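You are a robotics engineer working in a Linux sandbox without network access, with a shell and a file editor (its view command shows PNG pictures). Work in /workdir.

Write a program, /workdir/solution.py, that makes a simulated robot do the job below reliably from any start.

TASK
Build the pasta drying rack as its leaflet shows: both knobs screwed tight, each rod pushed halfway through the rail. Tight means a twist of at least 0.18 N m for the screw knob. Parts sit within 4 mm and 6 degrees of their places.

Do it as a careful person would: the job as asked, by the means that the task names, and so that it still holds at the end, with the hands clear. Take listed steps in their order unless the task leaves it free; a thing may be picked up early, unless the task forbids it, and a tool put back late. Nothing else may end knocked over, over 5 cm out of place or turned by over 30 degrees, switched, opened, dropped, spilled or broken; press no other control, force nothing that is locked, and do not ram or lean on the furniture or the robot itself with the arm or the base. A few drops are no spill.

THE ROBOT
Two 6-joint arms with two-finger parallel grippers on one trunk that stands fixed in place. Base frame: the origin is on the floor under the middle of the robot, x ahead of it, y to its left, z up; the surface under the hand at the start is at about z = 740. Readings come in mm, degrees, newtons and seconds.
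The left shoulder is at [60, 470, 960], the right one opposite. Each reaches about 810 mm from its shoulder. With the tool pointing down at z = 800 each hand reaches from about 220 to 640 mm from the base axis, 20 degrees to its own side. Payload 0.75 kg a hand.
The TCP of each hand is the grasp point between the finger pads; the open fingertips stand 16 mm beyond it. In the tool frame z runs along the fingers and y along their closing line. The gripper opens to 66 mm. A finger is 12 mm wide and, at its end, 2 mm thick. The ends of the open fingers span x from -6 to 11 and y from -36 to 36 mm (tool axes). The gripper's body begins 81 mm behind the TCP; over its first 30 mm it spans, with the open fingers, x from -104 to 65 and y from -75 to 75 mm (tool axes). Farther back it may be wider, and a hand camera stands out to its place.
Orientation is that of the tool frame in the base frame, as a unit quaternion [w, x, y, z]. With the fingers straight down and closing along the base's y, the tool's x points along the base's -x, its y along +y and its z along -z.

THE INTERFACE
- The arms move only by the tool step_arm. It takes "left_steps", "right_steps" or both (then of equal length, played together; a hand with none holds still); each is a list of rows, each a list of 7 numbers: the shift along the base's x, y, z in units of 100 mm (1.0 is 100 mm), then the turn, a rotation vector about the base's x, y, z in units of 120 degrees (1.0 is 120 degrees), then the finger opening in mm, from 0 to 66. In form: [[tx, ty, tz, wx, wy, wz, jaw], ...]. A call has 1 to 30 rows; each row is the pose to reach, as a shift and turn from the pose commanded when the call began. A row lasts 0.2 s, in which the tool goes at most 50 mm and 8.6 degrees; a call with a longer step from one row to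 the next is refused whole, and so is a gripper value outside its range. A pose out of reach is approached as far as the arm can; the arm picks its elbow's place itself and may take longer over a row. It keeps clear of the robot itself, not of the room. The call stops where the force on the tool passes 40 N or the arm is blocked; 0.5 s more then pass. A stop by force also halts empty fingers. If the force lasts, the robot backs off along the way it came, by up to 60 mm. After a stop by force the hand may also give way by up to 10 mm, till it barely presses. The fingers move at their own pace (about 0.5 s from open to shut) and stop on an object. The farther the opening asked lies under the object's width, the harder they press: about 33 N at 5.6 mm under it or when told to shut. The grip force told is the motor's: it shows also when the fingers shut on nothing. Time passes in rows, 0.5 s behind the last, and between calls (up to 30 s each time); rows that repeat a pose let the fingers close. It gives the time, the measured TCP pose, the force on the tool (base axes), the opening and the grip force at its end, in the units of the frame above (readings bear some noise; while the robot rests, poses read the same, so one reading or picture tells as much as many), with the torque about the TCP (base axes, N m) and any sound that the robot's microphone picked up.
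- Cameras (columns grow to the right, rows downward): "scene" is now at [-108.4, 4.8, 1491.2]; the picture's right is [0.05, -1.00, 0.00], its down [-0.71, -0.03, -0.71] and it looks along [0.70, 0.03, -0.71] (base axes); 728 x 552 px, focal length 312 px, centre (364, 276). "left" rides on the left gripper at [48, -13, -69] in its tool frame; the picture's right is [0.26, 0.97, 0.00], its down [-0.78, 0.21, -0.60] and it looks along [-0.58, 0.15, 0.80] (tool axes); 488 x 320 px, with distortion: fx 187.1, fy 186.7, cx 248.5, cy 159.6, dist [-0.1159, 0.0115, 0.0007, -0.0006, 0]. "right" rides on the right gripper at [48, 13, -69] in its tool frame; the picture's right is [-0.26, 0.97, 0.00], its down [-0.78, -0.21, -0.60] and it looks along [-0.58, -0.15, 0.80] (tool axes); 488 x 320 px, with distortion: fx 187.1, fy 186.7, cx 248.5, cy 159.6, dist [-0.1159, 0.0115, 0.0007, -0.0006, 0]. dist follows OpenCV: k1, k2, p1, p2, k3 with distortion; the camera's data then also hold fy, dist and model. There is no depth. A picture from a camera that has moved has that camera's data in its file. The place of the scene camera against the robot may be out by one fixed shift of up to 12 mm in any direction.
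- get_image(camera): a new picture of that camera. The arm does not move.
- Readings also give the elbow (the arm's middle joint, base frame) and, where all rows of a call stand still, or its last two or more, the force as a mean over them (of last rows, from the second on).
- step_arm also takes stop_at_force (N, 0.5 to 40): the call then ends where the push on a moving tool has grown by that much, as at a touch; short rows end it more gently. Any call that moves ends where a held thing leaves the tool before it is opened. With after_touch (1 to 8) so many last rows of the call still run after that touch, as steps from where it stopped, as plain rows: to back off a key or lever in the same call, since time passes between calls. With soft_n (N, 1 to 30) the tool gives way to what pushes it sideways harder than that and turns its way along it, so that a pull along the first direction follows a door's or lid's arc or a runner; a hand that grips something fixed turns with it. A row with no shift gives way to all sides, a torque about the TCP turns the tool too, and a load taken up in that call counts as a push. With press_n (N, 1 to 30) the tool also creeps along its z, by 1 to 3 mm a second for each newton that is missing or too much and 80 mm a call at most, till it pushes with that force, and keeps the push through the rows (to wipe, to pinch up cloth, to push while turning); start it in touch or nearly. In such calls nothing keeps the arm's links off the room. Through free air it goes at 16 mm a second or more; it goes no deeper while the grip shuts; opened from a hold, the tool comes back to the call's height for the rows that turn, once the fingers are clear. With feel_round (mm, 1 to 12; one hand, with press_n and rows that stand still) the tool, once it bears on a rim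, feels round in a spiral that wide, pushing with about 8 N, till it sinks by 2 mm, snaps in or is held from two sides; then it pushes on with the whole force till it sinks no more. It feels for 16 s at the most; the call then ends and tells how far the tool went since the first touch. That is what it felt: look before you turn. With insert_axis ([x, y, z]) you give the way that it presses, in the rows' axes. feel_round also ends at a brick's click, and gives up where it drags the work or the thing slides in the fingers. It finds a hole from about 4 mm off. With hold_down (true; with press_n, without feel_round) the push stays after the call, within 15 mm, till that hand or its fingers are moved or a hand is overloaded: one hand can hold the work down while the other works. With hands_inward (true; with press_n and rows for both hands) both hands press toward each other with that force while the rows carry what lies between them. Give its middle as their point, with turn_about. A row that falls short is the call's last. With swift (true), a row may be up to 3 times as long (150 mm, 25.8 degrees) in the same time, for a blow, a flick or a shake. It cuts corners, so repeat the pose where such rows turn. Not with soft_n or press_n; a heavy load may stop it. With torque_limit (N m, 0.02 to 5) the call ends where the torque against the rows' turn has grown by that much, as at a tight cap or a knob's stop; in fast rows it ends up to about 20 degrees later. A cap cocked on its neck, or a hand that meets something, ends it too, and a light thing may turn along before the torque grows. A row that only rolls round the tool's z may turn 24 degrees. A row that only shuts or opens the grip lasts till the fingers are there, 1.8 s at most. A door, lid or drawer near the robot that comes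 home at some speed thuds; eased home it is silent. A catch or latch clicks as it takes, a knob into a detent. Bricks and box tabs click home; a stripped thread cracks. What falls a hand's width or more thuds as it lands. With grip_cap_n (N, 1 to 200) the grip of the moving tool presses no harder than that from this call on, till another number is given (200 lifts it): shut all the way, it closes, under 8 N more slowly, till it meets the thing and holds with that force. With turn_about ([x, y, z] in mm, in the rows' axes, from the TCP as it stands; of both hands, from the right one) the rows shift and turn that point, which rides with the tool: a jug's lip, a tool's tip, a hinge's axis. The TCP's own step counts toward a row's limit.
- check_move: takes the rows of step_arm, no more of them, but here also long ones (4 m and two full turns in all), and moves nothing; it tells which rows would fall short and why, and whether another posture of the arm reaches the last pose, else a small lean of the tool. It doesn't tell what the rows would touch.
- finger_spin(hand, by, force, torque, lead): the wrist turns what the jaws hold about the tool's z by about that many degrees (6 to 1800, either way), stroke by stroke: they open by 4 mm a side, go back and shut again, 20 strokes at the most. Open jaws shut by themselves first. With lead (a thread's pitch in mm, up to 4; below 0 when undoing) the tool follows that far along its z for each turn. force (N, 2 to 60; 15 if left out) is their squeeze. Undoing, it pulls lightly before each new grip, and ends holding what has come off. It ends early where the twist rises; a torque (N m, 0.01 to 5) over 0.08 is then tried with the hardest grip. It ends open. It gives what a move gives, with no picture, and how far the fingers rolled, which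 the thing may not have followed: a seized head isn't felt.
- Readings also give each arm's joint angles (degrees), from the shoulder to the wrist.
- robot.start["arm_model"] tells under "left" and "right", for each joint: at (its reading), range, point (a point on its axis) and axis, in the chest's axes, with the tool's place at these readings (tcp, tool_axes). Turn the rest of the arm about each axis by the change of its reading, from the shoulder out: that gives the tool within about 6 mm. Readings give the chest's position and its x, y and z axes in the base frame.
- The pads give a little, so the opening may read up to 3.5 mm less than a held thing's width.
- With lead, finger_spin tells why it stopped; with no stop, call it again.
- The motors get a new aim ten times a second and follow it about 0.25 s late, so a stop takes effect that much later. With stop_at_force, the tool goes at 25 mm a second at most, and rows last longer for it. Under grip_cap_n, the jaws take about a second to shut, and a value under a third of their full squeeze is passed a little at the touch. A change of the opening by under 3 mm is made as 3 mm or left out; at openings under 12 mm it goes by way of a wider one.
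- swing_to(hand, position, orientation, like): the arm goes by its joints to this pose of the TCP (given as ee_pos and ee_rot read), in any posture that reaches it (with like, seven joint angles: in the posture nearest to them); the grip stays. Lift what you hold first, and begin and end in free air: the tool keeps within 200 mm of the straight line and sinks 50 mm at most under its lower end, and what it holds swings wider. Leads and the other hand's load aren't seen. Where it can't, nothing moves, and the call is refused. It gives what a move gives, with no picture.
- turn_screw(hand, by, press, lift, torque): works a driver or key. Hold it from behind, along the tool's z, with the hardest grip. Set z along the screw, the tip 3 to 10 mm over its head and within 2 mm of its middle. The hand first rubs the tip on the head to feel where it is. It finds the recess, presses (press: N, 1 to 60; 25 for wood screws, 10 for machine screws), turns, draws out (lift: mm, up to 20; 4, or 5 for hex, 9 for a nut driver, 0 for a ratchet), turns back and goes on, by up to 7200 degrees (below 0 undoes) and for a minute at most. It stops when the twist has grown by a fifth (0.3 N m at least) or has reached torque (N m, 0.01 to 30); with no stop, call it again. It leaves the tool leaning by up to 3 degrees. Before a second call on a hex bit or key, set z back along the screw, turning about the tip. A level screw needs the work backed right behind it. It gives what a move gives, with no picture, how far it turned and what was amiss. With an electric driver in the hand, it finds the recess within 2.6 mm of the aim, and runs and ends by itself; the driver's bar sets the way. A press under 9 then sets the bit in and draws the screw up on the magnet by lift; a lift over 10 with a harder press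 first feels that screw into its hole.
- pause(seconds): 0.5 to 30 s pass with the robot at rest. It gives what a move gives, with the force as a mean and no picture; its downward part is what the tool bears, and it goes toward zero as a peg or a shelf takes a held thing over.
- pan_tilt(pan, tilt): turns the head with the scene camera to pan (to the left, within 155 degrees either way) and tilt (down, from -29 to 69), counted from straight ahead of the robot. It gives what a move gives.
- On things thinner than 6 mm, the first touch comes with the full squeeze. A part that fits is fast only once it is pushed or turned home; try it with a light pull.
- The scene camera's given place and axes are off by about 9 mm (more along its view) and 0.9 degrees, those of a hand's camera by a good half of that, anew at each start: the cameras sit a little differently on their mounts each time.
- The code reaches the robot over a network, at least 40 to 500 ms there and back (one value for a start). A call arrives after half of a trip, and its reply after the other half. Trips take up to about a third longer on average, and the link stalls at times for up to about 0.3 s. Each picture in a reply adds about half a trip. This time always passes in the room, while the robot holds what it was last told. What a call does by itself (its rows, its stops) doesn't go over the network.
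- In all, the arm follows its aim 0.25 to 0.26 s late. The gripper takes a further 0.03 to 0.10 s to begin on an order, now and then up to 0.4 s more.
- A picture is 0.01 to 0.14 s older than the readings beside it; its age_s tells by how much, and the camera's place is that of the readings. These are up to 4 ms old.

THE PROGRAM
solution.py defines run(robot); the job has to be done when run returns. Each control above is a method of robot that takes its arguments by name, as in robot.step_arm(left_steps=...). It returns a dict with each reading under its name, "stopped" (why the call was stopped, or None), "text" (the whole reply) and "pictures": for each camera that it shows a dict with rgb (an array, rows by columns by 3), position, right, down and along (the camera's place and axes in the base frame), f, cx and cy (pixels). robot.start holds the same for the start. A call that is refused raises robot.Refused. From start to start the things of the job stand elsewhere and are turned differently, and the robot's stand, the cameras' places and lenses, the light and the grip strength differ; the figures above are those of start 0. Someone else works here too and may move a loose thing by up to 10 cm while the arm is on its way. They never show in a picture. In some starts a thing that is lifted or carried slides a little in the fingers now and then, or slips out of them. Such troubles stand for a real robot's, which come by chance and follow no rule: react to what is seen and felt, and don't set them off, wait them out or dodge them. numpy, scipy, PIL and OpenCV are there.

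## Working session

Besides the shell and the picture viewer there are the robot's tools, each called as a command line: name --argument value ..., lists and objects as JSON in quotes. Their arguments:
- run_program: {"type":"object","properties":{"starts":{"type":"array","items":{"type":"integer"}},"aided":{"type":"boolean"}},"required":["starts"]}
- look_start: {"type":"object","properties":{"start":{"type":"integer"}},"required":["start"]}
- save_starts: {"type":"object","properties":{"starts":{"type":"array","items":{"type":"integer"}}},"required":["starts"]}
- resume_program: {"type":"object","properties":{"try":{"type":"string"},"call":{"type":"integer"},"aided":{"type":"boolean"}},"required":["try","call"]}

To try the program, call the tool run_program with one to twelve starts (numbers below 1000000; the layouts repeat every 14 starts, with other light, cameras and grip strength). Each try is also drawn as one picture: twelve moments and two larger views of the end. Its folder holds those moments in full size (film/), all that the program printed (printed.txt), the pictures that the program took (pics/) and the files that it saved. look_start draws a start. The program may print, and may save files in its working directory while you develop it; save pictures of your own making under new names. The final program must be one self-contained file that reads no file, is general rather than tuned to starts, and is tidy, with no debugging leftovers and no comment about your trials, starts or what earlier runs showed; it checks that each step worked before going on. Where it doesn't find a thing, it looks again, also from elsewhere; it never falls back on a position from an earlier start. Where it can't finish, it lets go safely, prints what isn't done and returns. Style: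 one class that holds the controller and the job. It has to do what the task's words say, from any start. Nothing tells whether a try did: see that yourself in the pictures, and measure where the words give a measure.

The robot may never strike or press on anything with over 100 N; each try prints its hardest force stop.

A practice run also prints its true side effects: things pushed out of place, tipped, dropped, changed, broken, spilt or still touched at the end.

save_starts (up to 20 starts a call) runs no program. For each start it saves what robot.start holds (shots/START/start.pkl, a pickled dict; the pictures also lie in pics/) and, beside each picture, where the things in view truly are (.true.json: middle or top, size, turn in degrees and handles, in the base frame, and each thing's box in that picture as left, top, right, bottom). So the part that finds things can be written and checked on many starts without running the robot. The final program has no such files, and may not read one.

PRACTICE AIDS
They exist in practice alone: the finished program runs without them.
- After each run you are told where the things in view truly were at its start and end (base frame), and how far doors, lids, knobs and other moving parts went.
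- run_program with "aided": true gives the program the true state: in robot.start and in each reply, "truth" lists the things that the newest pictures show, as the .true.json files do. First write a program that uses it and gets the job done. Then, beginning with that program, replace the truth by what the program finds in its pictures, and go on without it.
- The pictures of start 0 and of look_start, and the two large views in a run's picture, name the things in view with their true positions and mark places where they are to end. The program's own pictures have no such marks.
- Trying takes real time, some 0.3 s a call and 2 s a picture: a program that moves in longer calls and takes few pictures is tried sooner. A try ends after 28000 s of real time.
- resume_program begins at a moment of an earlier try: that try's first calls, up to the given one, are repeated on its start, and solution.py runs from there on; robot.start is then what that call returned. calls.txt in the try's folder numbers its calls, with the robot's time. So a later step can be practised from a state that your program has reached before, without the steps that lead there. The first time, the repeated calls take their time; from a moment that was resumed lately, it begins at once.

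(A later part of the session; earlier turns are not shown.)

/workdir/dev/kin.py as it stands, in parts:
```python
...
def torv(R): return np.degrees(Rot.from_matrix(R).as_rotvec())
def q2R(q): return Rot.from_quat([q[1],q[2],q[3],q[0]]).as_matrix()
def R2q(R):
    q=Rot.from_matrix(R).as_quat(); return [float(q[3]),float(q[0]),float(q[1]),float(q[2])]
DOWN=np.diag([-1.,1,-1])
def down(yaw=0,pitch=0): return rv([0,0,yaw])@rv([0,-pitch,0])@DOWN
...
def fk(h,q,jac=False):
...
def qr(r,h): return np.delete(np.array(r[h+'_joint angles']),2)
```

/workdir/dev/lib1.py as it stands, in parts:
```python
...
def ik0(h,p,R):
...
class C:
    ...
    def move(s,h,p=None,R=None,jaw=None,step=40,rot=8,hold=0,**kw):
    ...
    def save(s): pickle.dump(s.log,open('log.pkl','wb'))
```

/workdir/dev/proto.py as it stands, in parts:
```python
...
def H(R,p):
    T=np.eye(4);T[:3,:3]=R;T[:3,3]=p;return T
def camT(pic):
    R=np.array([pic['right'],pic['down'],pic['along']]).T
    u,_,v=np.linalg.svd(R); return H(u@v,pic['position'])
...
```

View /workdir/dev/m.png

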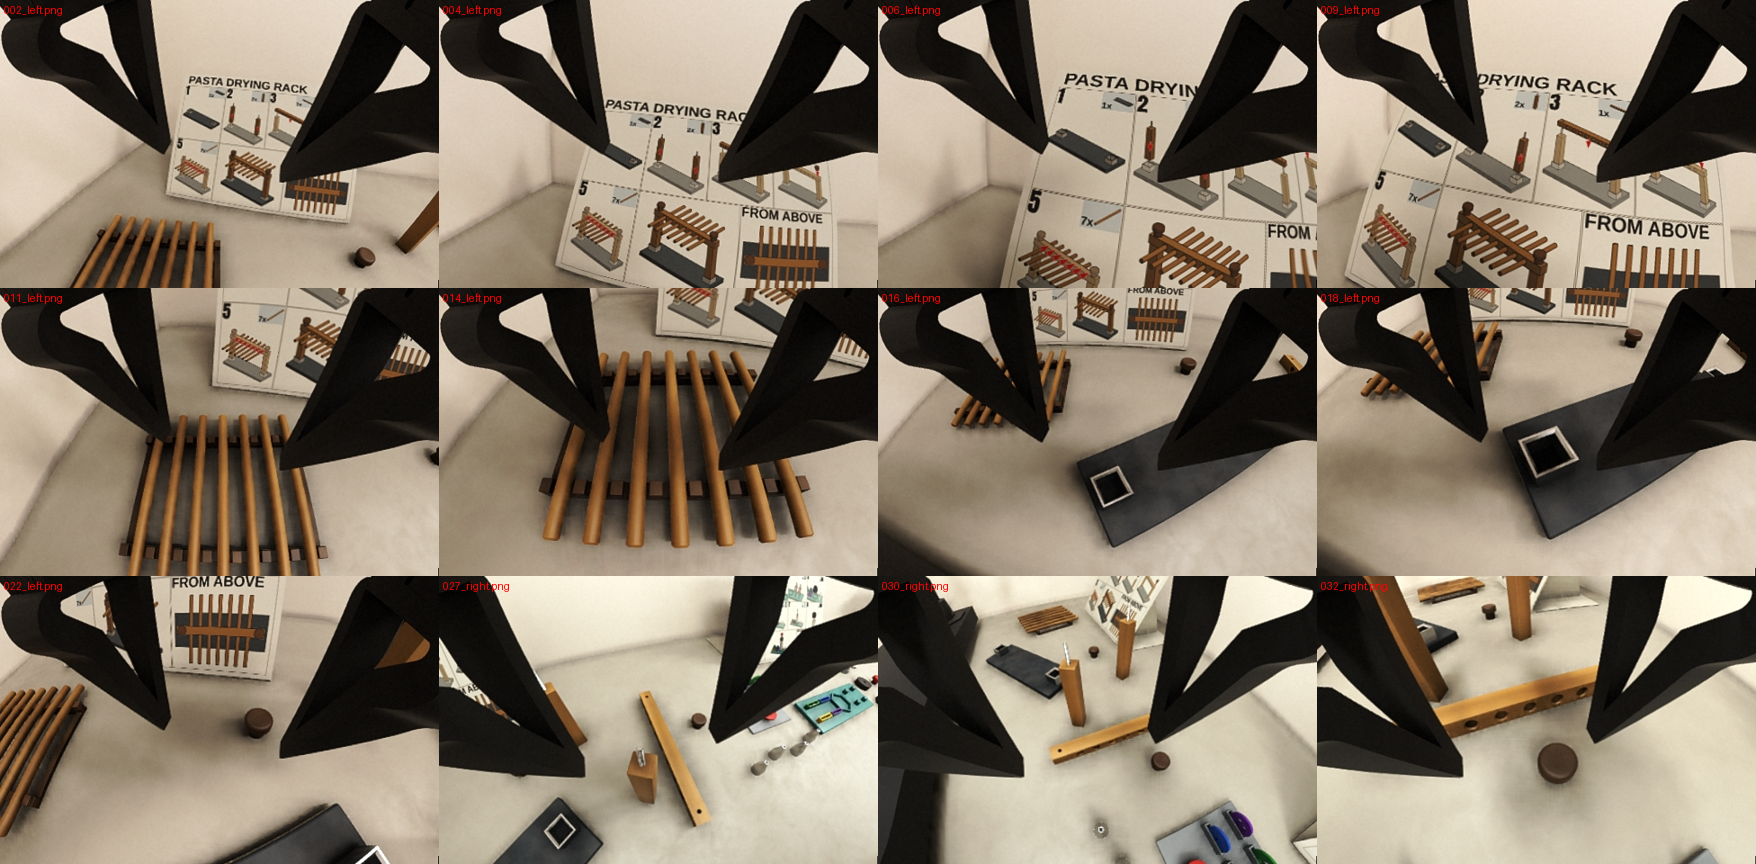

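```bash
cd /workdir/dev; cat > t10.py <<'E'
import pickle,numpy as np
np.set_printoptions(suppress=True,linewidth=220,precision=2,floatmode='fixed',sign='+')
L=pickle.load(open('../runs/006_start0/fine.pkl','rb'))
for l in L[:28]:
    print(l['k'],l['it'],'dc',l['c']-l['c0'],'dq',l['q']-l['q0'],'e',l['q']-l['c'],'dp',l['dp'].round(1))
E
python3 t10.py; tail -5 ../runs/006_start0/calls.txt | cut -c1-400
```

```text
0 0 dc [-1.02 -4.52 +6.01 +0.10 -3.79 -1.22] dq [-0.95 -1.85 +4.50 +0.48 -2.83 -0.76] e [+0.06 +3.01 -0.70 +0.08 +0.63 +0.28] dp [+1.80 -1.70 -5.80]
0 1 dc [+0.30 -0.67 +0.45 -0.20 -0.17 +0.70] dq [+0.03 -1.39 +1.60 -0.10 -1.10 +0.02] e [-0.21 +2.29 +0.46 +0.18 -0.31 -0.40] dp [+0.20 +0.10 -2.10]
0 2 dc [+0.00 +2.47 -1.15 -0.05 +0.72 +0.00] dq [+0.05 +0.32 -0.59 +0.01 +0.59 -0.07] e [-0.16 +0.14 +1.02 +0.23 -0.44 -0.46] dp [-0.10 -0.20 -1.80]
0 3 dc [+0.00 +0.00 -0.16 -0.05 +0.14 +0.08] dq [+0.00 +0.24 -0.34 +0.01 +0.26 +0.46] e [-0.15 +0.38 +0.84 +0.28 -0.31 -0.08] dp [+0.10 -0.50 -2.10]
1 0 dc [ +0.36  +5.81 -11.48  -0.05  +5.52  +0.00] dq [ +0.50  +5.64 -11.25  -0.42  +5.54  +0.08] e [-0.01 +0.22 +1.07 -0.08 -0.29 -0.00] dp [-0.80 +0.20 -0.50]
1 1 dc [-0.28 +0.04 -0.12 +0.29 +0.00 -0.41] dq [-0.10 +0.46 -0.84 +0.25 +0.30 -0.05] e [+0.17 +0.64 +0.35 -0.12 +0.01 +0.36] dp [+0.30 -0.90 -0.30]
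1 2 dc [-0.04 -2.16 +0.87 +0.05 -0.35 +0.00] dq [-0.16 -0.13 +0.33 +0.17 -0.04 -0.58] e [+0.05 +2.66 -0.19 -0.00 +0.31 -0.22] dp [+0.40 +0.30 -0.80]
1 3 dc [+0.22 -0.16 +0.18 -0.14 -0.17 +0.53] dq [+0.06 -0.01 +0.06 -0.08 +0.04 +0.62] e [-0.11 +2.81 -0.32 +0.06 +0.52 -0.13] dp [+0.00 +0.30 -1.00]
2 0 dc [+0.08 -1.19 +1.38 +0.00 -0.38 +0.00] dq [+0.07 -1.52 +1.79 -0.10 -0.83 -0.07] e [-0.12 +2.48 +0.09 -0.04 +0.06 -0.20] dp [+0.40 +0.30 +0.40]
2 1 dc [+0.00 +2.23 -0.82 +0.09 +0.51 +0.00] dq [+0.04 +0.11 -0.26 +0.09 +0.40 +0.06] e [-0.08 +0.36 +0.65 -0.04 -0.05 -0.15] dp [-0.50 +0.30 +0.80]
2 2 dc [+0.00 +0.07 +0.00 +0.00 -0.31 +0.00] dq [+0.04 +0.19 +0.00 -0.00 -0.19 +0.04] e [-0.05 +0.48 +0.65 -0.04 +0.07 -0.11] dp [-0.10 -0.60 -0.90]
2 3 dc [+0.00 -2.17 +0.00 +0.00 +0.27 +0.00] dq [-0.04 -0.28 +0.16 +0.07 -0.29 -0.02] e [-0.08 +2.36 +0.82 +0.03 -0.48 -0.13] dp [+0.10 -0.70 +0.80]
3 0 dc [ +0.99  -5.68 +10.03  -0.10  -3.93  +1.01] dq [+0.86 -5.80 +9.44 +0.08 -3.56 +0.75] e [-0.22 +2.24 +0.23 +0.21 -0.11 -0.39] dp [+0.20 +0.30 +3.10]
3 1 dc [+0.06 +1.99 +0.15 -0.09 -0.08 +0.12] dq [+0.14 -0.09 +0.55 -0.24 -0.37 +0.56] e [-0.14 +0.15 +0.63 +0.05 -0.41 +0.06] dp [-0.30 +0.30 +1.00]
3 2 dc [+0.00 +0.18 -0.42 +0.19 +0.21 -0.34] dq [+0.03 +0.44 -0.30 +0.03 +0.51 -0.31] e [-0.11 +0.41 +0.75 -0.10 -0.11 +0.09] dp [-0.80 +0.30 -1.20]
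3 3 dc [-0.26 -2.05 +0.00 +0.04 -0.18 +0.00] dq [+0.03 -0.21 -0.19 -0.03 -0.24 +0.03] e [+0.18 +2.25 +0.56 -0.17 -0.17 +0.12] dp [-0.20 -0.60 +1.60]
4 0 dc [-0.75 +2.92 -0.39 +0.06 -0.47 -0.75] dq [-0.70 +0.75 +0.15 +0.10 -0.50 -0.58] e [+0.22 +0.07 +1.11 -0.12 -0.20 +0.30] dp [-1.60 +0.70 +0.00]
4 1 dc [-0.05 +0.17 -0.28 +0.00 +0.00 -0.12] dq [-0.02 +0.43 -0.43 +0.01 +0.16 -0.02] e [+0.26 +0.33 +0.96 -0.12 -0.04 +0.40] dp [-0.70 -0.10 -1.50]
4 2 dc [-0.04 -2.09 +0.00 +0.00 -0.08 -0.11] dq [-0.17 +0.03 -0.35 -0.01 +0.00 -0.17] e [+0.12 +2.45 +0.60 -0.13 +0.04 +0.34] dp [+1.10 +0.20 +0.10]
4 3 dc [+0.41 -0.10 +0.41 +0.00 -0.08 +0.00] dq [+0.24 -0.07 +0.08 -0.08 -0.08 -0.12] e [-0.04 +2.49 +0.27 -0.22 +0.04 +0.22] dp [-0.20 -1.00 +0.30]
5 0 dc [+0.88 +6.31 -7.82 +0.05 +3.49 +1.37] dq [+0.76 +3.77 -6.51 +0.24 +2.64 +0.69] e [-0.16 -0.05 +1.58 -0.03 -0.80 -0.46] dp [-0.10 +0.10 -1.50]
5 1 dc [+0.00 +0.19 -0.51 -0.27 +0.42 +0.22] dq [+0.05 +0.57 -1.07 +0.02 +0.83 +0.51] e [-0.11 +0.32 +1.02 +0.27 -0.39 -0.18] dp [-0.10 -0.60 -1.00]
5 2 dc [+0.00 -2.37 +0.88 -0.10 -0.54 -0.65] dq [+0.02 -0.12 +0.01 -0.26 -0.12 -0.26] e [-0.09 +2.57 +0.14 +0.11 +0.04 +0.21] dp [+0.60 -0.30 +0.00]
5 3 dc [+0.00 -0.08 +0.13 +0.28 +0.00 +0.56] dq [-0.00 +0.10 -0.19 +0.02 +0.42 +0.00] e [-0.09 +2.74 -0.18 -0.16 +0.45 -0.36] dp [+0.00 +0.30 +0.10]
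6 0 dc [+0.31 -1.61 +1.16 +0.04 +0.49 +0.35] dq [+0.27 -1.58 +0.90 +0.05 +0.10 +0.28] e [-0.14 +2.78 -0.44 -0.15 +0.07 -0.43] dp [+0.90 -0.90 +1.10]
6 1 dc [+0.00 -0.07 +0.25 +0.00 +0.00 +0.07] dq [+0.04 -0.36 +0.75 -0.06 +0.02 +0.49] e [-0.10 +2.49 +0.06 -0.21 +0.09 -0.02] dp [-0.80 +0.80 +0.40]
6 2 dc [+0.00 +2.50 -0.60 +0.05 +0.00 -0.64] dq [-0.02 -0.18 +0.50 +0.23 -0.58 -0.32] e [-0.12 -0.19 +1.16 -0.03 -0.49 +0.30] dp [-0.90 +0.00 -0.60]
6 3 dc [+0.00 +0.25 -0.50 -0.32 +0.36 +0.00] dq [+0.06 +0.62 -0.48 -0.14 +0.35 -0.19] e [-0.05 +0.18 +1.18 +0.16 -0.50 +0.11] dp [-0.40 -0.70 -3.60]
73 73.3 s step_arm
74 74.7 s step_arm
75 75.9 s step_arm
76 77.1 s step_arm
77 78.3 s step_arm
```

```bash
cd /workdir/dev; cat > t10.py <<'E'
from proto import *
np.set_printoptions(suppress=True,linewidth=220,precision=2,floatmode='fixed',sign='+')
L=pickle.load(open('../runs/005_start0/log.pkl','rb'))
print(L[3]['r']); print({k:v for k,v in L[3]['pic'].items() if k!='rgb'})
for l in L[:34]:
    h=l['cam']
    if h=='scene': continue
    r=l['r']; q=qr(r,h); p,R=fk(h,q); Re=q2R(r[h+'_ee_rot']); T=camT(l['pic'])
    M=np.linalg.inv(H(R,p))@T; M2=np.linalg.inv(H(Re,r[h+'_ee_pos']))@T
    if l is L[0] or h!=hp: M0=M
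    hp=h
    print(h[0],'ee-fk',np.array(r[h+'_ee_pos'])-p,torv(Re@R.T),'cam in fk',M[:3,3],torv(M[:3,:3]@M0[:3,:3].T),'cam in ee',M2[:3,3],torv(M2[:3,:3]@M0[:3,:3].T))
E
python3 t10.py
```

```text
{'stopped': None, 'text': "time: 12.1\nleft_ee_pos: [435.4, 413.0, 1027.4]\nleft_ee_rot: [0.036, 0.716, 0.652, -0.245]\nleft_wrist_force: [-9.0, -1.5, -4.1]\nleft_wrist_torque: [0.05, -0.19, 0.08]\nleft_gripper_width: 66.1\nleft_finger_force: 0.1\nleft_joint angles: [-2.3, 15.6, 0.0, 80.3, 21.6, 103.1, -96.3]\nleft_elbow: [198.1, 475.1, 1232.9]\nright_ee_pos: [303.0, -450.7, 1098.7]\nright_ee_rot: [-0.006, -0.002, 1.0, -0.003]\nright_wrist_force: [2.6, 0.3, -0.9]\nright_wrist_torque: [0.04, -0.11, 0.03]\nright_gripper_width: 66.1\nright_finger_force: 0.0\nright_joint angles: [4.8, -20.9, 0.0, 103.8, -0.3, 97.8, 4.5]\nright_elbow: [9.0, -473.8, 1262.1]\nleft joints allow a turn about the tool's z of: [70.0, -270.0]\nchest position: [-0.0, -0.0, 960.0]\nchest axes: [[1.0, 0.0, 0.0], [0.0, 1.0, 0.0], [0.0, 0.0, 1.0]]\nhead pan, tilt: [2.8, 45.1]", 'time': 12.1, 'left_ee_pos': [435.4, 413.0, 1027.4], 'left_ee_rot': [0.036, 0.716, 0.652, -0.245], 'left_wrist_force': [-9.0, -1.5, -4.1], 'left_wrist_torque': [0.05, -0.19, 0.08], 'left_gripper_width': 66.1, 'left_finger_force': 0.1, 'left_joint angles': [-2.3, 15.6, 0.0, 80.3, 21.6, 103.1, -96.3], 'left_elbow': [198.1, 475.1, 1232.9], 'right_ee_pos': [303.0, -450.7, 1098.7], 'right_ee_rot': [-0.006, -0.002, 1.0, -0.003], 'right_wrist_force': [2.6, 0.3, -0.9], 'right_wrist_torque': [0.04, -0.11, 0.03], 'right_gripper_width': 66.1, 'right_finger_force': 0.0, 'right_joint angles': [4.8, -20.9, 0.0, 103.8, -0.3, 97.8, 4.5], 'right_elbow': [9.0, -473.8, 1262.1], "left joints allow a turn about the tool's z of": [70.0, -270.0], 'chest position':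 [-0.0, -0.0, 960.0], 'chest axes': [[1.0, 0.0, 0.0], [0.0, 1.0, 0.0], [0.0, 0.0, 1.0]], 'head pan, tilt': [2.8, 45.1]}
{'position': array([ +445.50,  +484.20, +1072.50]), 'right': array([+0.93, +0.09, -0.36]), 'down': array([+0.35, -0.52, +0.78]), 'along': array([-0.12, -0.85, -0.51]), 'f': 187.1, 'cx': 248.5, 'cy': 159.6, 'fy': 186.7, 'dist': array([-0.12, +0.01, +0.00, -0.00, +0.00]), 'model': 'radial', 'age_s': 0.028}
l ee-fk [+0.15 -0.13 +0.45] [-0.04 -0.12 -0.05] cam in fk [+48.00 -13.00 -70.18] [+0.00 +0.00 +0.00] cam in ee [+47.93 -13.06 -69.76] [-0.09 +0.10 -0.03]
l ee-fk [-0.13 +0.14 -0.63] [+0.06 +0.12 -0.04] cam in fk [+47.78 -12.89 -68.99] [-0.24 +0.19 +0.08] cam in ee [+47.57 -12.93 -69.45] [-0.33 +0.08 +0.05]
l ee-fk [+0.32 -0.17 -0.01] [-0.04 -0.00 +0.08] cam in fk [+47.20 -12.57 -69.17] [-0.20 +0.16 +0.04] cam in ee [+47.31 -12.81 -69.23] [-0.18 +0.21 +0.12]
l ee-fk [-0.00 -0.42 +0.54] [-0.01 +0.03 +0.03] cam in fk [+47.04 -13.00 -69.38] [-0.25 +0.13 +0.11] cam in ee [+47.62 -12.90 -69.08] [-0.26 +0.15 +0.14]
l ee-fk [-0.13 -0.09 -0.17] [+0.14 -0.01 +0.06] cam in fk [+47.96 -13.09 -69.33] [-0.25 +0.08 +0.05] cam in ee [+47.82 -12.78 -69.56] [-0.12 +0.11 +0.13]
l ee-fk [-0.23 -0.14 -0.23] [+0.04 -0.03 +0.01] cam in fk [+47.44 -12.98 -68.98] [-0.30 +0.13 +0.07] cam in ee [+47.45 -12.64 -69.21] [-0.26 +0.12 +0.09]
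l ee-fk [-0.07 +0.07 -0.49] [-0.03 +0.03 +0.12] cam in fk [+47.82 -13.02 -68.87] [-0.26 +0.12 -0.01] cam in ee [+47.83 -13.07 -69.34] [-0.30 +0.09 +0.11]
l ee-fk [+0.01 +0.13 +0.07] [+0.03 -0.06 +0.11] cam in fk [+47.72 -12.60 -69.28] [-0.23 +0.17 +0.03] cam in ee [+47.64 -12.46 -69.21] [-0.17 +0.15 +0.14]
l ee-fk [+0.26 -0.11 +0.11] [-0.13 -0.05 -0.00] cam in fk [+47.76 -13.01 -69.92] [-0.22 +0.03 -0.02] cam in ee [+47.93 -13.11 -69.87] [-0.32 +0.12 -0.02]
l ee-fk [-0.29 +0.07 +0.02] [-0.05 +0.01 +0.05] cam in fk [+47.77 -12.91 -69.22] [-0.24 +0.13 +0.06] cam in ee [+47.60 -12.62 -69.17] [-0.25 +0.17 +0.12]
l ee-fk [+0.08 -0.03 -0.07] [+0.03 +0.06 +0.11] cam in fk [+47.52 -13.42 -69.41] [-0.27 +0.12 -0.00] cam in ee [+47.71 -13.31 -69.43] [-0.25 +0.05 +0.11]
l ee-fk [+0.26 -0.17 +0.02] [-0.16 -0.03 +0.10] cam in fk [+47.83 -12.47 -69.18] [-0.30 +0.13 -0.01] cam in ee [+47.84 -12.56 -69.37] [-0.24 +0.26 +0.11]
l ee-fk [+0.48 -0.09 -0.02] [-0.02 -0.16 +0.17] cam in fk [+47.76 -13.14 -69.46] [-0.10 +0.02 -0.03] cam in ee [+48.03 -12.82 -69.52] [-0.20 +0.15 +0.14]
l ee-fk [+0.08 +0.10 +0.18] [-0.03 -0.00 +0.09] cam in fk [+47.88 -12.90 -69.48] [-0.28 +0.06 +0.08] cam in ee [+47.84 -12.96 -69.29] [-0.33 +0.10 +0.16]
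l ee-fk [-0.02 -0.04 +0.10] [-0.06 +0.04 +0.05] cam in fk [+47.33 -12.77 -69.53] [-0.31 +0.11 +0.02] cam in ee [+47.35 -12.73 -69.49] [-0.34 +0.17 +0.08]
l ee-fk [-0.37 +0.20 -0.39] [+0.09 +0.03 +0.01] cam in fk [+47.64 -13.01 -68.93] [-0.19 +0.17 +0.08] cam in ee [+47.51 -12.58 -69.05] [-0.23 +0.08 +0.07]
r ee-fk [-0.00 -0.06 -0.18] [-0.01 -0.01 -0.00] cam in fk [+48.81 +12.63 -68.67] [+0.00 +0.00 +0.00] cam in ee [+48.69 +12.66 -68.81] [-0.02 -0.00 +0.00]
r ee-fk [-0.28 +0.23 +0.22] [+0.14 -0.08 +0.00] cam in fk [+47.91 +13.35 -68.69] [-0.02 -0.08 +0.09] cam in ee [+47.86 +12.99 -68.54] [-0.06 +0.08 +0.07]
r ee-fk [+0.23 +0.74 -0.17] [+0.08 -0.01 -0.08] cam in fk [+48.40 +12.73 -68.67] [+0.02 -0.02 -0.07] cam in ee [+48.83 +13.05 -69.15] [-0.04 +0.06 -0.12]
r ee-fk [+0.03 +0.08 -0.11] [+0.15 +0.05 -0.10] cam in fk [+49.17 +12.82 -68.54] [+0.02 -0.02 +0.03] cam in ee [+48.98 +12.80 -68.82] [-0.00 +0.15 -0.04]
r ee-fk [-0.05 +0.41 -0.05] [+0.04 +0.02 +0.02] cam in fk [+47.87 +13.37 -68.40] [+0.05 +0.06 +0.03] cam in ee [+48.22 +13.39 -68.44] [+0.06 +0.10 +0.05]
r ee-fk [+0.10 -0.04 +0.08] [-0.01 -0.04 -0.05] cam in fk [+48.49 +12.56 -68.26] [-0.07 +0.04 +0.02] cam in ee [+48.48 +12.55 -68.17] [-0.12 +0.05 -0.02]
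r ee-fk [-0.24 +0.09 +0.15] [-0.02 -0.01 +0.10] cam in fk [+48.54 +12.33 -68.42] [-0.06 -0.03 -0.05] cam in ee [+48.48 +12.11 -68.33] [-0.07 -0.07 +0.04]
r ee-fk [+0.19 +0.29 -0.05] [+0.02 +0.05 -0.07] cam in fk [+48.26 +13.11 -68.46] [+0.01 -0.01 +0.03] cam in ee [+48.50 +13.29 -68.61] [+0.05 +0.00 -0.05]
r ee-fk [+0.36 +0.07 +0.30] [+0.12 +0.07 -0.14] cam in fk [+48.43 +12.03 -68.69] [-0.04 -0.19 +0.10] cam in ee [+48.36 +12.27 -68.45] [-0.01 -0.03 -0.02]
r ee-fk [-0.19 -0.40 -0.23] [+0.02 +0.03 -0.18] cam in fk [+48.39 +12.56 -68.43] [-0.19 -0.02 +0.08] cam in ee [+47.93 +12.70 -68.63] [-0.15 +0.06 -0.09]
r ee-fk [+0.10 +0.22 -0.09] [+0.05 -0.04 -0.03] cam in fk [+48.22 +12.93 -68.01] [+0.00 -0.01 +0.00] cam in ee [+48.37 +13.00 -68.16] [-0.04 +0.04 -0.01]
r ee-fk [-0.07 +0.05 +0.11] [+0.02 -0.03 +0.05] cam in fk [+48.54 +12.65 -68.49] [-0.04 -0.02 +0.01] cam in ee [+48.50 +12.59 -68.41] [-0.04 +0.01 +0.07]
r ee-fk [+0.01 +0.41 -0.55] [-0.01 +0.01 -0.04] cam in fk [+48.08 +12.89 -67.95] [-0.02 -0.01 +0.04] cam in ee [+48.52 +12.75 -68.47] [-0.01 -0.02 +0.00]
r ee-fk [-0.37 +0.15 -0.33] [+0.02 +0.03 +0.01] cam in fk [+48.64 +13.29 -67.90] [-0.07 +0.04 +0.04] cam in ee [+48.70 +12.89 -68.16] [-0.04 +0.06 +0.06]
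r ee-fk [+0.37 +0.25 +0.48] [+0.10 -0.02 -0.09] cam in fk [+48.44 +12.49 -68.71] [-0.11 -0.11 +0.05] cam in ee [+48.83 +12.56 -68.34] [-0.07 -0.02 -0.04]
r ee-fk [+0.29 -0.14 -0.26] [-0.04 -0.07 -0.04] cam in fk [+47.61 +12.08 -68.33] [-0.15 -0.01 +0.08] cam in ee [+47.85 +12.15 -68.62] [-0.17 +0.07 +0.05]
l ee-fk [+0.23 +0.15 +0.10] [-0.03 -0.08 -0.03] cam in fk [+47.88 -12.88 -68.57] [+0.00 +0.00 +0.00] cam in ee [+48.09 -12.99 -68.50] [-0.08 +0.05 -0.02]
```

```bash
cd /workdir; cat dev/kin.py dev/lib1.py > solution.py; cat >> solution.py <<'E'
def run(robot):
    import io,contextlib
    with contextlib.redirect_stdout(io.StringIO()): run2(robot)
def run2(robot):
    c=C(robot); h='left'; p0=np.array([350,40,1000.]); R0=down(0,0)
    c.move('right',[330,-400,1100],R0)
    c.move(h,[330,300,1100],R0)
    r=robot.swing_to(hand=h,position=list(p0),orientation=R2q(R0)); pc=p0.copy(); log=[]
    def go(tag,ps,**kw):
        nonlocal pc
        rows=[[*map(float,(np.array(p)-pc)/100),0,0,0,66.] for p in ps]
        r=robot.step_arm(**{h+'_steps':rows},**kw); pc=np.array(ps[-1],float)
        log.append(dict(tag=tag,pc=pc.copy(),p=np.array(r[h+'_ee_pos']),R=q2R(r[h+'_ee_rot']),q=qr(r,h),t=r['time'],F=r[h+'_wrist_force']))
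        return log[-1]['p']
    for k in range(5): go('zero',[pc])
    for a in range(3):
        e=np.eye(3)[a]
        for s in(1,-1):
            for k in range(12): go('xyz'[a]+'+-'[s<0],[pc+s*e*(1.5 if a==2 else 1)])
    for k in range(6):
        go('back',[p0+[-20,0,0]]); go('rep',[p0+[-20+5*i,0,0] for i in(1,2,3,4,4,4)])
    for k in range(3):
        r=robot.pause(seconds=2); log.append(dict(tag='pause',pc=pc.copy(),p=np.array(r[h+'_ee_pos']),R=q2R(r[h+'_ee_rot']),q=qr(r,h),t=r['time'],F=r[h+'_wrist_force']))
    for k in range(6):
        go('back',[p0+[0,0,25]]); go('repz',[p0+[0,0,25-5*i] for i in(1,2,3,4,5,5,5)])
    pickle.dump(log,open('fine.pkl','wb'))
E
```

```text
(no output)
```

run_program --starts '[0,3]'

```text
start 0: the program ran to its end; ended at 109 s after 107 calls; force stops 0; side effects: none; picture: runs/007_start0/film.png
truly, at the start (base frame, mm): slate base middle [381.0, 98.0, 760.0], turned 124.0 degrees; square post middle [473.0, -149.0, 832.0], turned -120.0 degrees; square post middle [626.0, -43.0, 832.0], turned -69.0 degrees; drilled rail middle [549.0, -213.0, 752.0], turned -179.0 degrees; drying rod middle [476.0, 519.0, 758.0], turned -80.0 degrees; drying rod middle [481.0, 489.0, 758.0], turned -80.0 degrees; drying rod middle [487.0, 460.0, 758.0], turned -80.0 degrees; drying rod middle [492.0, 430.0, 758.0], turned -80.0 degrees; drying rod middle [497.0, 401.0, 758.0], turned -80.0 degrees; drying rod middle [502.0, 371.0, 758.0], turned -80.0 degrees; drying rod middle [508.0, 342.0, 758.0], turned -80.0 degrees; screw knob middle [580.0, -296.0, 754.0], turned -12.0 degrees; screw knob middle [588.0, 80.0, 754.0], turned 60.0 degrees; icing nozzle middle [457.0, -525.0, 760.0], turned -90.0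 degrees; cookie press caddy middle [500.0, -720.0, 754.0], turned -90.0 degrees; icing nozzle middle [445.0, -470.0, 760.0], turned -90.0 degrees
truly, at the end (base frame, mm): slate base middle [381.0, 98.0, 760.0], turned 124.0 degrees; square post middle [473.0, -149.0, 832.0], turned -120.0 degrees; square post middle [626.0, -43.0, 832.0], turned -69.0 degrees; drilled rail middle [549.0, -213.0, 752.0], turned -179.0 degrees; drying rod middle [476.0, 519.0, 758.0], turned -80.0 degrees; drying rod middle [481.0, 489.0, 758.0], turned -80.0 degrees; drying rod middle [487.0, 460.0, 758.0], turned -80.0 degrees; drying rod middle [492.0, 430.0, 758.0], turned -80.0 degrees; drying rod middle [497.0, 401.0, 758.0], turned -80.0 degrees; drying rod middle [502.0, 371.0, 758.0], turned -80.0 degrees; drying rod middle [508.0, 342.0, 758.0], turned -80.0 degrees; screw knob middle [580.0, -296.0, 754.0], turned -12.0 degrees; screw knob middle [588.0, 80.0, 754.0], turned 60.0 degrees; icing nozzle middle [445.0, -360.0, 760.0], turned -90.0 degrees; icing nozzle middle [457.0, -415.0, 760.0], turned -90.0 degrees; icing nozzle middle [445.0, -470.0, 760.0], turned -90.0 degrees

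start 3: the program ran to its end; ended at 111 s after 107 calls; force stops 0; side effects: none; picture: runs/007_start3/film.png
truly, at the start (base frame, mm): slate base middle [562.0, 112.0, 760.0], turned -3.0 degrees; square post middle [575.0, -182.0, 832.0], turned -95.0 degrees; square post middle [673.0, -115.0, 832.0], turned -114.0 degrees; drilled rail middle [666.0, -366.0, 752.0], turned -29.0 degrees; drying rod middle [520.0, 418.0, 758.0], turned -54.0 degrees; drying rod middle [538.0, 394.0, 758.0], turned -54.0 degrees; drying rod middle [556.0, 370.0, 758.0], turned -54.0 degrees; drying rod middle [574.0, 346.0, 758.0], turned -54.0 degrees; drying rod middle [591.0, 322.0, 758.0], turned -54.0 degrees; drying rod middle [609.0, 298.0, 758.0], turned -54.0 degrees; drying rod middle [627.0, 274.0, 758.0], turned -54.0 degrees; screw knob middle [440.0, -116.0, 754.0], turned -142.0 degrees; screw knob middle [386.0, -11.0, 754.0], turned 37.0 degrees; rod rest middle [573.0, 347.0, 749.0], turned -54.0 degrees
truly, at the end (base frame, mm): slate base middle [562.0, 112.0, 760.0], turned -3.0 degrees; square post middle [575.0, -182.0, 832.0], turned -95.0 degrees; square post middle [673.0, -115.0, 832.0], turned -114.0 degrees; drilled rail middle [666.0, -366.0, 752.0], turned -29.0 degrees; drying rod middle [520.0, 418.0, 758.0], turned -54.0 degrees; drying rod middle [538.0, 394.0, 758.0], turned -54.0 degrees; drying rod middle [556.0, 370.0, 758.0], turned -54.0 degrees; drying rod middle [574.0, 346.0, 758.0], turned -54.0 degrees; drying rod middle [591.0, 322.0, 758.0], turned -54.0 degrees; drying rod middle [609.0, 298.0, 758.0], turned -54.0 degrees; drying rod middle [627.0, 274.0, 758.0], turned -54.0 degrees; screw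 knob middle [440.0, -116.0, 754.0], turned -142.0 degrees; screw knob middle [386.0, -11.0, 754.0], turned 37.0 degrees; icing nozzle middle [495.0, -460.0, 760.0], turned -90.0 degrees; icing nozzle middle [507.0, -515.0, 760.0], turned -90.0 degrees; icing nozzle middle [495.0, -570.0, 760.0], turned -90.0 degrees
```

```bash
cd /workdir/dev; cat > t10.py <<'E'
from proto import *
import sys
exec(open('lib1.py').read())
np.set_printoptions(suppress=True,linewidth=220,precision=1,floatmode='fixed',sign='+')
L=pickle.load(open('../runs/007_start0/fine.pkl','rb'))
for l in L:
    if l['tag']=='back': continue
    qc=ik0('left',l['pc'],DOWN)
    print(l['tag'],l['pc']-[350,40,1000],'p',l['p']-[350,40,1000],'r',torv(l['R']@DOWN.T),'e',l['q']-qc)
E
python3 t10.py
```

```text
zero [+0.0 +0.0 +0.0] p [-0.7 +3.4 -7.3] r [+1.1 +0.6 +0.0] e [-0.1 +0.2 +1.1 -0.1 +0.0 -0.2]
zero [+0.0 +0.0 +0.0] p [-0.6 +3.4 -7.1] r [+1.1 +0.6 +0.0] e [-0.1 +0.2 +1.0 -0.1 +0.0 -0.2]
zero [+0.0 +0.0 +0.0] p [-0.6 +3.2 -7.1] r [+1.0 +0.6 +0.0] e [-0.1 +0.2 +1.0 -0.1 +0.0 -0.2]
zero [+0.0 +0.0 +0.0] p [-0.5 +3.0 -7.0] r [+1.0 +0.6 +0.0] e [-0.1 +0.3 +0.9 -0.1 +0.0 -0.2]
zero [+0.0 +0.0 +0.0] p [-0.5 +2.9 -7.0] r [+1.0 +0.5 +0.0] e [-0.1 +0.3 +0.9 -0.1 +0.0 -0.2]
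x+ [+1.0 +0.0 +0.0] p [-0.3 +2.5 -7.4] r [+1.0 +0.5 +0.0] e [-0.0 +0.2 +1.1 -0.1 -0.2 -0.1]
x+ [+2.0 +0.0 +0.0] p [+0.5 +0.9 -7.5] r [+0.8 +0.5 +0.0] e [+0.1 +0.3 +0.9 -0.1 -0.3 -0.0]
x+ [+3.0 +0.0 +0.0] p [+1.4 +0.4 -7.5] r [+0.7 +0.3 +0.0] e [+0.2 +0.3 +1.0 -0.1 -0.5 +0.1]
x+ [+4.0 +0.0 +0.0] p [+2.9 +0.1 -7.2] r [+0.7 +0.3 +0.1] e [+0.2 +0.4 +0.7 -0.1 -0.2 +0.2]
x+ [+5.0 +0.0 +0.0] p [+3.2 +0.5 -7.9] r [+0.8 +0.5 +0.1] e [+0.2 +0.3 +0.9 -0.1 -0.3 +0.2]
x+ [+6.0 +0.0 +0.0] p [+4.5 +0.4 -7.7] r [+0.8 +0.5 +0.1] e [+0.1 +0.4 +0.8 -0.1 -0.2 +0.1]
x+ [+7.0 +0.0 +0.0] p [+5.7 -0.1 -7.6] r [+0.8 +0.5 +0.1] e [+0.1 +0.5 +0.6 -0.1 -0.2 +0.1]
x+ [+8.0 +0.0 +0.0] p [+6.2 +0.0 -7.4] r [+0.8 +0.5 +0.1] e [+0.2 +0.4 +0.7 -0.1 -0.2 +0.2]
x+ [+9.0 +0.0 +0.0] p [+6.5 +0.1 -7.8] r [+0.8 +0.5 +0.1] e [+0.2 +0.3 +1.0 -0.1 -0.4 +0.3]
x+ [+10.0  +0.0  +0.0] p [+8.2 +0.6 -7.7] r [+0.8 +0.5 +0.1] e [+0.2 +0.2 +1.1 -0.1 -0.4 +0.2]
x+ [+11.0  +0.0  +0.0] p [+9.5 +0.0 -7.6] r [+0.8 +0.5 +0.1] e [+0.2 +0.4 +0.8 -0.1 -0.2 +0.2]
x+ [+12.0  +0.0  +0.0] p [+10.5  +0.8  -7.6] r [+0.8 +0.5 +0.1] e [+0.1 +0.3 +1.0 -0.1 -0.4 +0.2]
x- [+11.0  +0.0  +0.0] p [+10.7  +0.4  -8.3] r [+0.8 +0.5 +0.1] e [-0.0 +0.5 +0.7 -0.1 -0.2 +0.1]
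x- [+10.0  +0.0  +0.0] p [+10.7  +0.3  -8.3] r [+0.8 +0.5 +0.1] e [-0.1 +0.7 +0.3 -0.1 -0.1 +0.0]
x- [+9.0 +0.0 +0.0] p [+10.5  +0.1  -8.4] r [+0.8 +0.5 +0.1] e [-0.1 +0.9 -0.1 -0.1 +0.1 -0.1]
x- [+8.0 +0.0 +0.0] p [ +9.2  +0.3 -11.1] r [+1.1 +0.7 +0.0] e [-0.1 +1.2 +0.0 -0.1 +0.1 -0.2]
x- [+7.0 +0.0 +0.0] p [ +7.8  +0.3 -13.2] r [+1.3 +0.8 +0.0] e [-0.1 +1.4 +0.1 -0.1 +0.0 -0.1]
x- [+6.0 +0.0 +0.0] p [ +7.1  +0.8 -16.6] r [+1.6 +1.0 +0.0] e [-0.2 +1.5 +0.5 -0.1 -0.1 -0.2]
x- [+5.0 +0.0 +0.0] p [ +6.8  +0.8 -17.1] r [+1.7 +1.0 +0.0] e [-0.1 +1.7 +0.3 -0.1 -0.0 -0.2]
x- [+4.0 +0.0 +0.0] p [ +6.0  +0.6 -17.8] r [+1.7 +1.1 +0.0] e [-0.1 +1.9 +0.1 -0.1 +0.0 -0.2]
x- [+3.0 +0.0 +0.0] p [ +4.6  +0.1 -18.9] r [+1.8 +1.1 +0.0] e [-0.1 +2.1 -0.0 -0.1 +0.1 -0.1]
x- [+2.0 +0.0 +0.0] p [ +3.5  +0.7 -21.8] r [+2.1 +1.3 +0.0] e [-0.1 +2.2 +0.3 -0.1 -0.0 -0.2]
x- [+1.0 +0.0 +0.0] p [ +2.9  +0.1 -21.7] r [+2.1 +1.3 +0.0] e [-0.1 +2.4 +0.0 -0.1 +0.1 -0.2]
x- [+0.0 +0.0 +0.0] p [ +2.2  -0.4 -21.9] r [+2.1 +1.3 +0.0] e [-0.1 +2.6 -0.2 -0.1 +0.2 -0.2]
y+ [+0.0 +1.0 +0.0] p [ +1.3  +0.7 -23.7] r [+2.3 +1.4 +0.0] e [-0.0 +2.7 -0.1 -0.1 +0.2 -0.1]
y+ [+0.0 +2.0 +0.0] p [ +0.6  +2.0 -24.4] r [+2.3 +1.5 +0.0] e [+0.0 +2.5 +0.4 -0.1 -0.1 -0.1]
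y+ [+0.0 +3.0 +0.0] p [ +0.5  +2.0 -24.3] r [+2.3 +1.5 +0.0] e [+0.1 +2.7 -0.0 +0.0 +0.1 -0.0]
y+ [+0.0 +4.0 +0.0] p [ +0.0  +2.7 -24.0] r [+2.3 +1.5 +0.0] e [+0.1 +2.7 -0.1 +0.0 +0.1 +0.0]
y+ [+0.0 +5.0 +0.0] p [ -0.6  +4.2 -23.7] r [+2.3 +1.5 +0.0] e [+0.1 +2.5 +0.2 -0.0 +0.1 +0.1]
y+ [+0.0 +6.0 +0.0] p [ -0.5  +4.7 -24.1] r [+2.3 +1.5 +0.1] e [+0.2 +2.5 +0.2 +0.0 -0.0 +0.2]
y+ [+0.0 +7.0 +0.0] p [ -0.4  +5.2 -23.7] r [+2.3 +1.4 +0.1] e [+0.2 +2.6 -0.1 -0.0 +0.1 +0.2]
y+ [+0.0 +8.0 +0.0] p [ -0.4  +6.8 -23.3] r [+2.2 +1.4 +0.1] e [+0.1 +2.5 +0.1 -0.0 -0.0 +0.2]
y+ [+0.0 +9.0 +0.0] p [ -0.4  +6.9 -23.1] r [+2.2 +1.4 +0.1] e [+0.2 +2.7 -0.1 +0.0 +0.2 +0.3]
y+ [ +0.0 +10.0  +0.0] p [ -0.2  +8.5 -23.3] r [+2.3 +1.4 +0.1] e [+0.1 +2.6 -0.0 -0.0 +0.1 +0.2]
y+ [ +0.0 +11.0  +0.0] p [ -0.2  +8.9 -23.7] r [+2.3 +1.5 +0.1] e [+0.2 +2.7 -0.2 +0.0 +0.2 +0.2]
y+ [ +0.0 +12.0  +0.0] p [ -0.9 +10.3 -23.5] r [+2.3 +1.5 +0.1] e [+0.3 +2.6 +0.1 -0.0 +0.0 +0.3]
y- [ +0.0 +11.0  +0.0] p [ -0.9 +10.4 -23.5] r [+2.3 +1.5 +0.1] e [+0.2 +2.3 +0.6 +0.0 -0.1 +0.2]
y- [ +0.0 +10.0  +0.0] p [ -0.9 +10.4 -23.3] r [+2.2 +1.4 +0.1] e [+0.1 +2.0 +1.0 -0.0 -0.3 +0.1]
y- [+0.0 +9.0 +0.0] p [ -0.4  +9.8 -21.1] r [+2.1 +1.3 +0.1] e [+0.1 +1.8 +1.1 +0.0 -0.4 +0.1]
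y- [+0.0 +8.0 +0.0] p [ -0.3  +9.5 -20.1] r [+1.9 +1.1 +0.1] e [-0.0 +1.6 +1.2 -0.0 -0.5 -0.0]
y- [+0.0 +7.0 +0.0] p [ +0.1  +8.4 -16.1] r [+1.6 +1.0 +0.1] e [-0.1 +1.2 +0.8 -0.0 -0.3 -0.1]
y- [+0.0 +6.0 +0.0] p [ +0.7  +7.3 -13.4] r [+1.3 +0.8 +0.0] e [-0.1 +1.0 +0.8 +0.0 -0.3 -0.1]
y- [+0.0 +5.0 +0.0] p [ -0.2  +6.2 -12.2] r [+1.1 +0.7 +0.0] e [+0.0 +0.8 +0.9 -0.0 -0.4 -0.1]
y- [+0.0 +4.0 +0.0] p [ -0.2  +6.0 -11.4] r [+1.1 +0.6 +0.0] e [-0.1 +0.5 +1.2 +0.0 -0.5 -0.2]
y- [+0.0 +3.0 +0.0] p [+0.3 +5.2 -9.2] r [+0.9 +0.5 +0.0] e [-0.1 +0.3 +1.2 +0.0 -0.4 -0.2]
y- [+0.0 +2.0 +0.0] p [-0.1 +3.8 -7.6] r [+0.8 +0.3 +0.0] e [-0.1 +0.3 +1.1 -0.0 -0.4 -0.1]
y- [+0.0 +1.0 +0.0] p [+0.0 +2.9 -7.1] r [+0.8 +0.3 +0.0] e [-0.1 +0.2 +0.9 +0.0 -0.3 -0.1]
y- [+0.0 +0.0 +0.0] p [+0.3 +2.2 -7.6] r [+0.8 +0.3 +0.0] e [-0.1 +0.3 +1.0 +0.0 -0.4 -0.2]
z+ [+0.0 +0.0 +1.5] p [+0.3 +2.1 -6.2] r [+0.7 +0.3 +0.0] e [-0.1 +0.2 +1.1 +0.0 -0.4 -0.2]
z+ [+0.0 +0.0 +3.0] p [+0.4 +1.6 -4.6] r [+0.7 +0.3 +0.0] e [-0.1 +0.3 +0.9 +0.0 -0.4 -0.2]
z+ [+0.0 +0.0 +4.5] p [+0.0 +1.6 -3.0] r [+0.7 +0.3 +0.0] e [-0.1 +0.2 +1.0 -0.0 -0.4 -0.1]
z+ [+0.0 +0.0 +6.0] p [-0.1 +1.3 -2.0] r [+0.7 +0.3 +0.0] e [-0.1 +0.3 +1.0 -0.0 -0.5 -0.1]
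z+ [+0.0 +0.0 +7.5] p [-0.3 +1.7 -1.6] r [+0.9 +0.5 +0.0] e [-0.1 +0.3 +1.2 -0.0 -0.5 -0.1]
z+ [+0.0 +0.0 +9.0] p [-0.1 +1.5 +0.9] r [+0.8 +0.3 +0.0] e [-0.1 +0.3 +1.1 -0.0 -0.4 -0.1]
z+ [ +0.0  +0.0 +10.5] p [+0.0 +1.2 +3.0] r [+0.7 +0.3 +0.0] e [-0.0 +0.3 +0.9 -0.0 -0.4 -0.1]
z+ [ +0.0  +0.0 +12.0] p [+0.0 +1.4 +4.0] r [+0.8 +0.5 +0.0] e [-0.0 +0.2 +1.1 +0.0 -0.4 -0.1]
z+ [ +0.0  +0.0 +13.5] p [+0.0 +1.1 +5.5] r [+0.8 +0.5 +0.0] e [-0.0 +0.4 +0.9 +0.0 -0.3 -0.1]
z+ [ +0.0  +0.0 +15.0] p [-0.3 +1.5 +5.8] r [+0.9 +0.6 +0.0] e [-0.0 +0.3 +1.3 +0.0 -0.5 -0.1]
z+ [ +0.0  +0.0 +16.5] p [-0.1 +0.9 +9.3] r [+0.7 +0.5 +0.0] e [-0.0 +0.3 +0.8 +0.0 -0.2 -0.1]
z+ [ +0.0  +0.0 +18.0] p [ -0.2  +1.2 +10.7] r [+0.7 +0.5 +0.0] e [-0.0 +0.3 +0.9 +0.0 -0.4 -0.1]
z- [ +0.0  +0.0 +16.5] p [ -0.1  +1.0 +10.8] r [+0.7 +0.5 +0.0] e [-0.0 +0.4 +0.5 +0.0 -0.0 -0.1]
z- [ +0.0  +0.0 +15.0] p [+0.5 +0.3 +9.2] r [+0.6 +0.3 +0.0] e [-0.0 +0.5 +0.2 +0.0 +0.0 -0.1]
z- [ +0.0  +0.0 +13.5] p [+0.1 +0.4 +6.6] r [+0.7 +0.5 +0.0] e [-0.0 +0.6 +0.3 +0.0 -0.0 -0.1]
z- [ +0.0  +0.0 +12.0] p [+0.0 +0.4 +6.3] r [+0.8 +0.5 +0.0] e [-0.0 +0.6 -0.0 +0.0 +0.3 -0.1]
z- [ +0.0  +0.0 +10.5] p [+0.4 -0.2 +4.1] r [+0.7 +0.5 +0.0] e [-0.0 +0.8 -0.0 -0.0 +0.1 -0.1]
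z- [+0.0 +0.0 +9.0] p [+0.3 +0.2 -0.5] r [+1.0 +0.6 +0.0] e [-0.0 +0.9 +0.3 -0.0 -0.0 -0.1]
z- [+0.0 +0.0 +7.5] p [+0.4 +0.0 -0.8] r [+0.9 +0.5 +0.0] e [-0.0 +0.9 -0.0 -0.0 +0.2 -0.1]
z- [+0.0 +0.0 +6.0] p [+0.8 -0.5 -0.9] r [+0.8 +0.3 +0.0] e [-0.0 +1.0 -0.4 -0.0 +0.3 -0.1]
z- [+0.0 +0.0 +4.5] p [+0.3 -0.1 -5.5] r [+1.0 +0.6 +0.0] e [-0.0 +1.0 +0.0 -0.0 +0.2 -0.1]
z- [+0.0 +0.0 +3.0] p [+0.3 +0.3 -7.7] r [+1.1 +0.7 +0.0] e [-0.0 +1.2 +0.0 +0.0 +0.2 -0.1]
z- [+0.0 +0.0 +1.5] p [ +0.3  +0.2 -10.6] r [+1.3 +0.7 +0.0] e [-0.0 +1.2 +0.3 +0.0 -0.0 -0.1]
z- [+0.0 +0.0 +0.0] p [ +0.4  +0.4 -12.2] r [+1.3 +0.7 +0.0] e [-0.0 +1.3 +0.1 +0.0 +0.0 -0.1]
rep [+0.0 +0.0 +0.0] p [-2.1 +0.3 -7.9] r [+0.8 +0.5 +0.1] e [+0.2 +0.4 +1.0 +0.0 -0.4 +0.2]
rep [+0.0 +0.0 +0.0] p [-1.9 +0.3 -6.7] r [+0.7 +0.5 +0.1] e [+0.1 +0.4 +0.7 +0.0 -0.2 +0.2]
rep [+0.0 +0.0 +0.0] p [-2.2 +0.5 -7.5] r [+0.8 +0.5 +0.1] e [+0.2 +0.3 +1.0 +0.0 -0.4 +0.2]
rep [+0.0 +0.0 +0.0] p [-2.1 +0.6 -7.3] r [+0.8 +0.5 +0.1] e [+0.2 +0.2 +1.0 +0.0 -0.4 +0.2]
rep [+0.0 +0.0 +0.0] p [-1.7 +0.4 -7.6] r [+0.8 +0.5 +0.1] e [+0.2 +0.3 +0.9 +0.0 -0.3 +0.2]
rep [+0.0 +0.0 +0.0] p [-1.8 +0.3 -7.4] r [+0.8 +0.5 +0.1] e [+0.2 +0.3 +0.8 +0.0 -0.3 +0.2]
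pause [+0.0 +0.0 +0.0] p [-1.5 +0.2 -7.1] r [+0.7 +0.3 +0.1] e [+0.1 +0.4 +0.7 +0.0 -0.3 +0.2]
pause [+0.0 +0.0 +0.0] p [-1.2 +0.1 -6.9] r [+0.7 +0.3 +0.1] e [+0.1 +0.4 +0.6 +0.0 -0.2 +0.2]
pause [+0.0 +0.0 +0.0] p [-1.0 +0.0 -6.9] r [+0.7 +0.3 +0.1] e [+0.1 +0.5 +0.6 +0.0 -0.2 +0.2]
repz [+0.0 +0.0 +0.0] p [ -0.9  -0.1 -18.4] r [+1.8 +1.1 +0.1] e [+0.1 +1.7 +0.6 +0.0 -0.2 +0.1]
repz [+0.0 +0.0 +0.0] p [ -0.6  -0.5 -16.9] r [+1.7 +1.0 +0.1] e [+0.1 +1.7 +0.3 +0.0 +0.0 +0.1]
repz [+0.0 +0.0 +0.0] p [ -0.1  -0.9 -15.2] r [+1.5 +0.9 +0.1] e [+0.1 +1.7 +0.0 +0.0 +0.1 +0.1]
repz [+0.0 +0.0 +0.0] p [ +0.0  -1.1 -14.6] r [+1.5 +0.9 +0.1] e [+0.1 +1.8 -0.2 +0.0 +0.2 +0.1]
repz [+0.0 +0.0 +0.0] p [ -0.3  -0.4 -18.2] r [+1.8 +1.1 +0.1] e [+0.1 +1.9 +0.2 +0.0 +0.1 +0.1]
repz [+0.0 +0.0 +0.0] p [ +0.2  -1.1 -16.1] r [+1.6 +1.0 +0.1] e [+0.1 +1.9 -0.3 +0.0 +0.2 +0.1]
```

```bash
cd /workdir
cat dev/t8.py | head -60; python3 - <<'E'
from PIL import Image
import numpy as np
def crop(f,box,z): 
    im=Image.open(f).rotate(180).crop(box); return im.resize((im.width*z,im.height*z),Image.BICUBIC)
a=crop('runs/003_start0/pics/032_right.png',(100,80,330,250),4); b=crop('runs/003_start0/pics/034_right.png',(0,0,488,320),2)
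c=crop('runs/003_start0/pics/022_left.png',(250,130,330,200),6); d=crop('runs/003_start0/pics/027_right.png',(180,150,320,290),4)
W=Image.new('RGB',(1900,1250)); W.paste(a,(0,0)); W.paste(b,(920,0)); W.paste(c,(0,680)); W.paste(d,(500,680)); W.paste(crop('runs/003_start0/pics/014_left.png',(100,190,300,300),4),(1080,680)); W.save('dev/m.png')
E
```

```text
exec(open('t6.py').read().split('for s in res:')[0])
from concurrent.futures import ProcessPoolExecutor
def job(a):
    s,h=a; out=[]
    L=[l for l in res[s] if l['cam']==h]
    for l in L:
        l['p']=np.array(l['r'][h+'_ee_pos']);l['R']=q2R(l['r'][h+'_ee_rot']); l['q']=ik(h,l['p'],l['R'],qr(l['r'],h)); l['Tc']=camT(l['pic']); l['g']=grav(h,l['q'])
        l['mt']=np.linalg.inv(H(l['R'],l['p']))@l['Tc']
    mt=H(Rot.from_matrix([l['mt'][:3,:3] for l in L]).mean().as_matrix(),np.mean([l['mt'][:3,3] for l in L],0))
    for modes in([],['shift'],['tilt'],['link'],['comp'],['shift','tilt'],['shift','comp'],['shift','tilt','comp','link']):
        def rs(x,raw=False):
            o=[]
            for l in L:
                q=l['q']+x[:6]
                if 'comp' in modes: q=q+np.r_[0,x[12:16]*[.2,.3,2,2],0]*l['g']
                p,R,J,P=fk(h,q,True)
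                if 'link' in modes: p=p+(P[2]-P[1])/306*x[16]*2+(P[4]-P[2])/300*x[17]*2
                T=H(R,p)@mt@expm(x[6:12])
                o3=[60,470*(1 if h=='left' else -1),900]
                T=H(np.eye(3),o3)@expm(np.r_[x[18:21]*5*('shift' in modes),x[21:23]*.4*('tilt' in modes),0])@H(np.eye(3),-np.array(o3))@T
                D=np.linalg.inv(l['T'])@T
                e=np.r_[D[:3,3],torv(D[:3,:3])]
                Cv=l['P']+np.diag([.3]*3+[.08]*3)**2
                o.append(e if raw else np.linalg.solve(np.linalg.cholesky(Cv),e))
            return np.array(o) if raw else np.r_[np.ravel(o),x[:6]/5,x[6:9]/8,x[9:12]/1,x[12:]/1]
        r=least_squares(rs,np.zeros(23),loss='soft_l1'); x=r.x
        if not modes or modes==['shift','tilt','comp','link']:
            c=np.sqrt((r.fun[:6*len(L)].reshape(-1,6)**2).mean(1)); L=[l for l,k in zip(L,c) if k<max(2.5*np.median(c),1.5)]; r=least_squares(rs,x); x=r.x
        out.append(f"{s} {h} {len(L)} {modes} chi {np.sqrt((r.fun[:6*len(L)]**2).mean()):.2f} "+(f"{x}" if len(modes)==4 else f"{x[12:][np.abs(x[12:])>.005]}"))
    return '\n'.join(out)
with ProcessPoolExecutor(2) as ex:
    for o in ex.map(job,[(s,h) for s in res for h in('left','right')]): print(o)
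```

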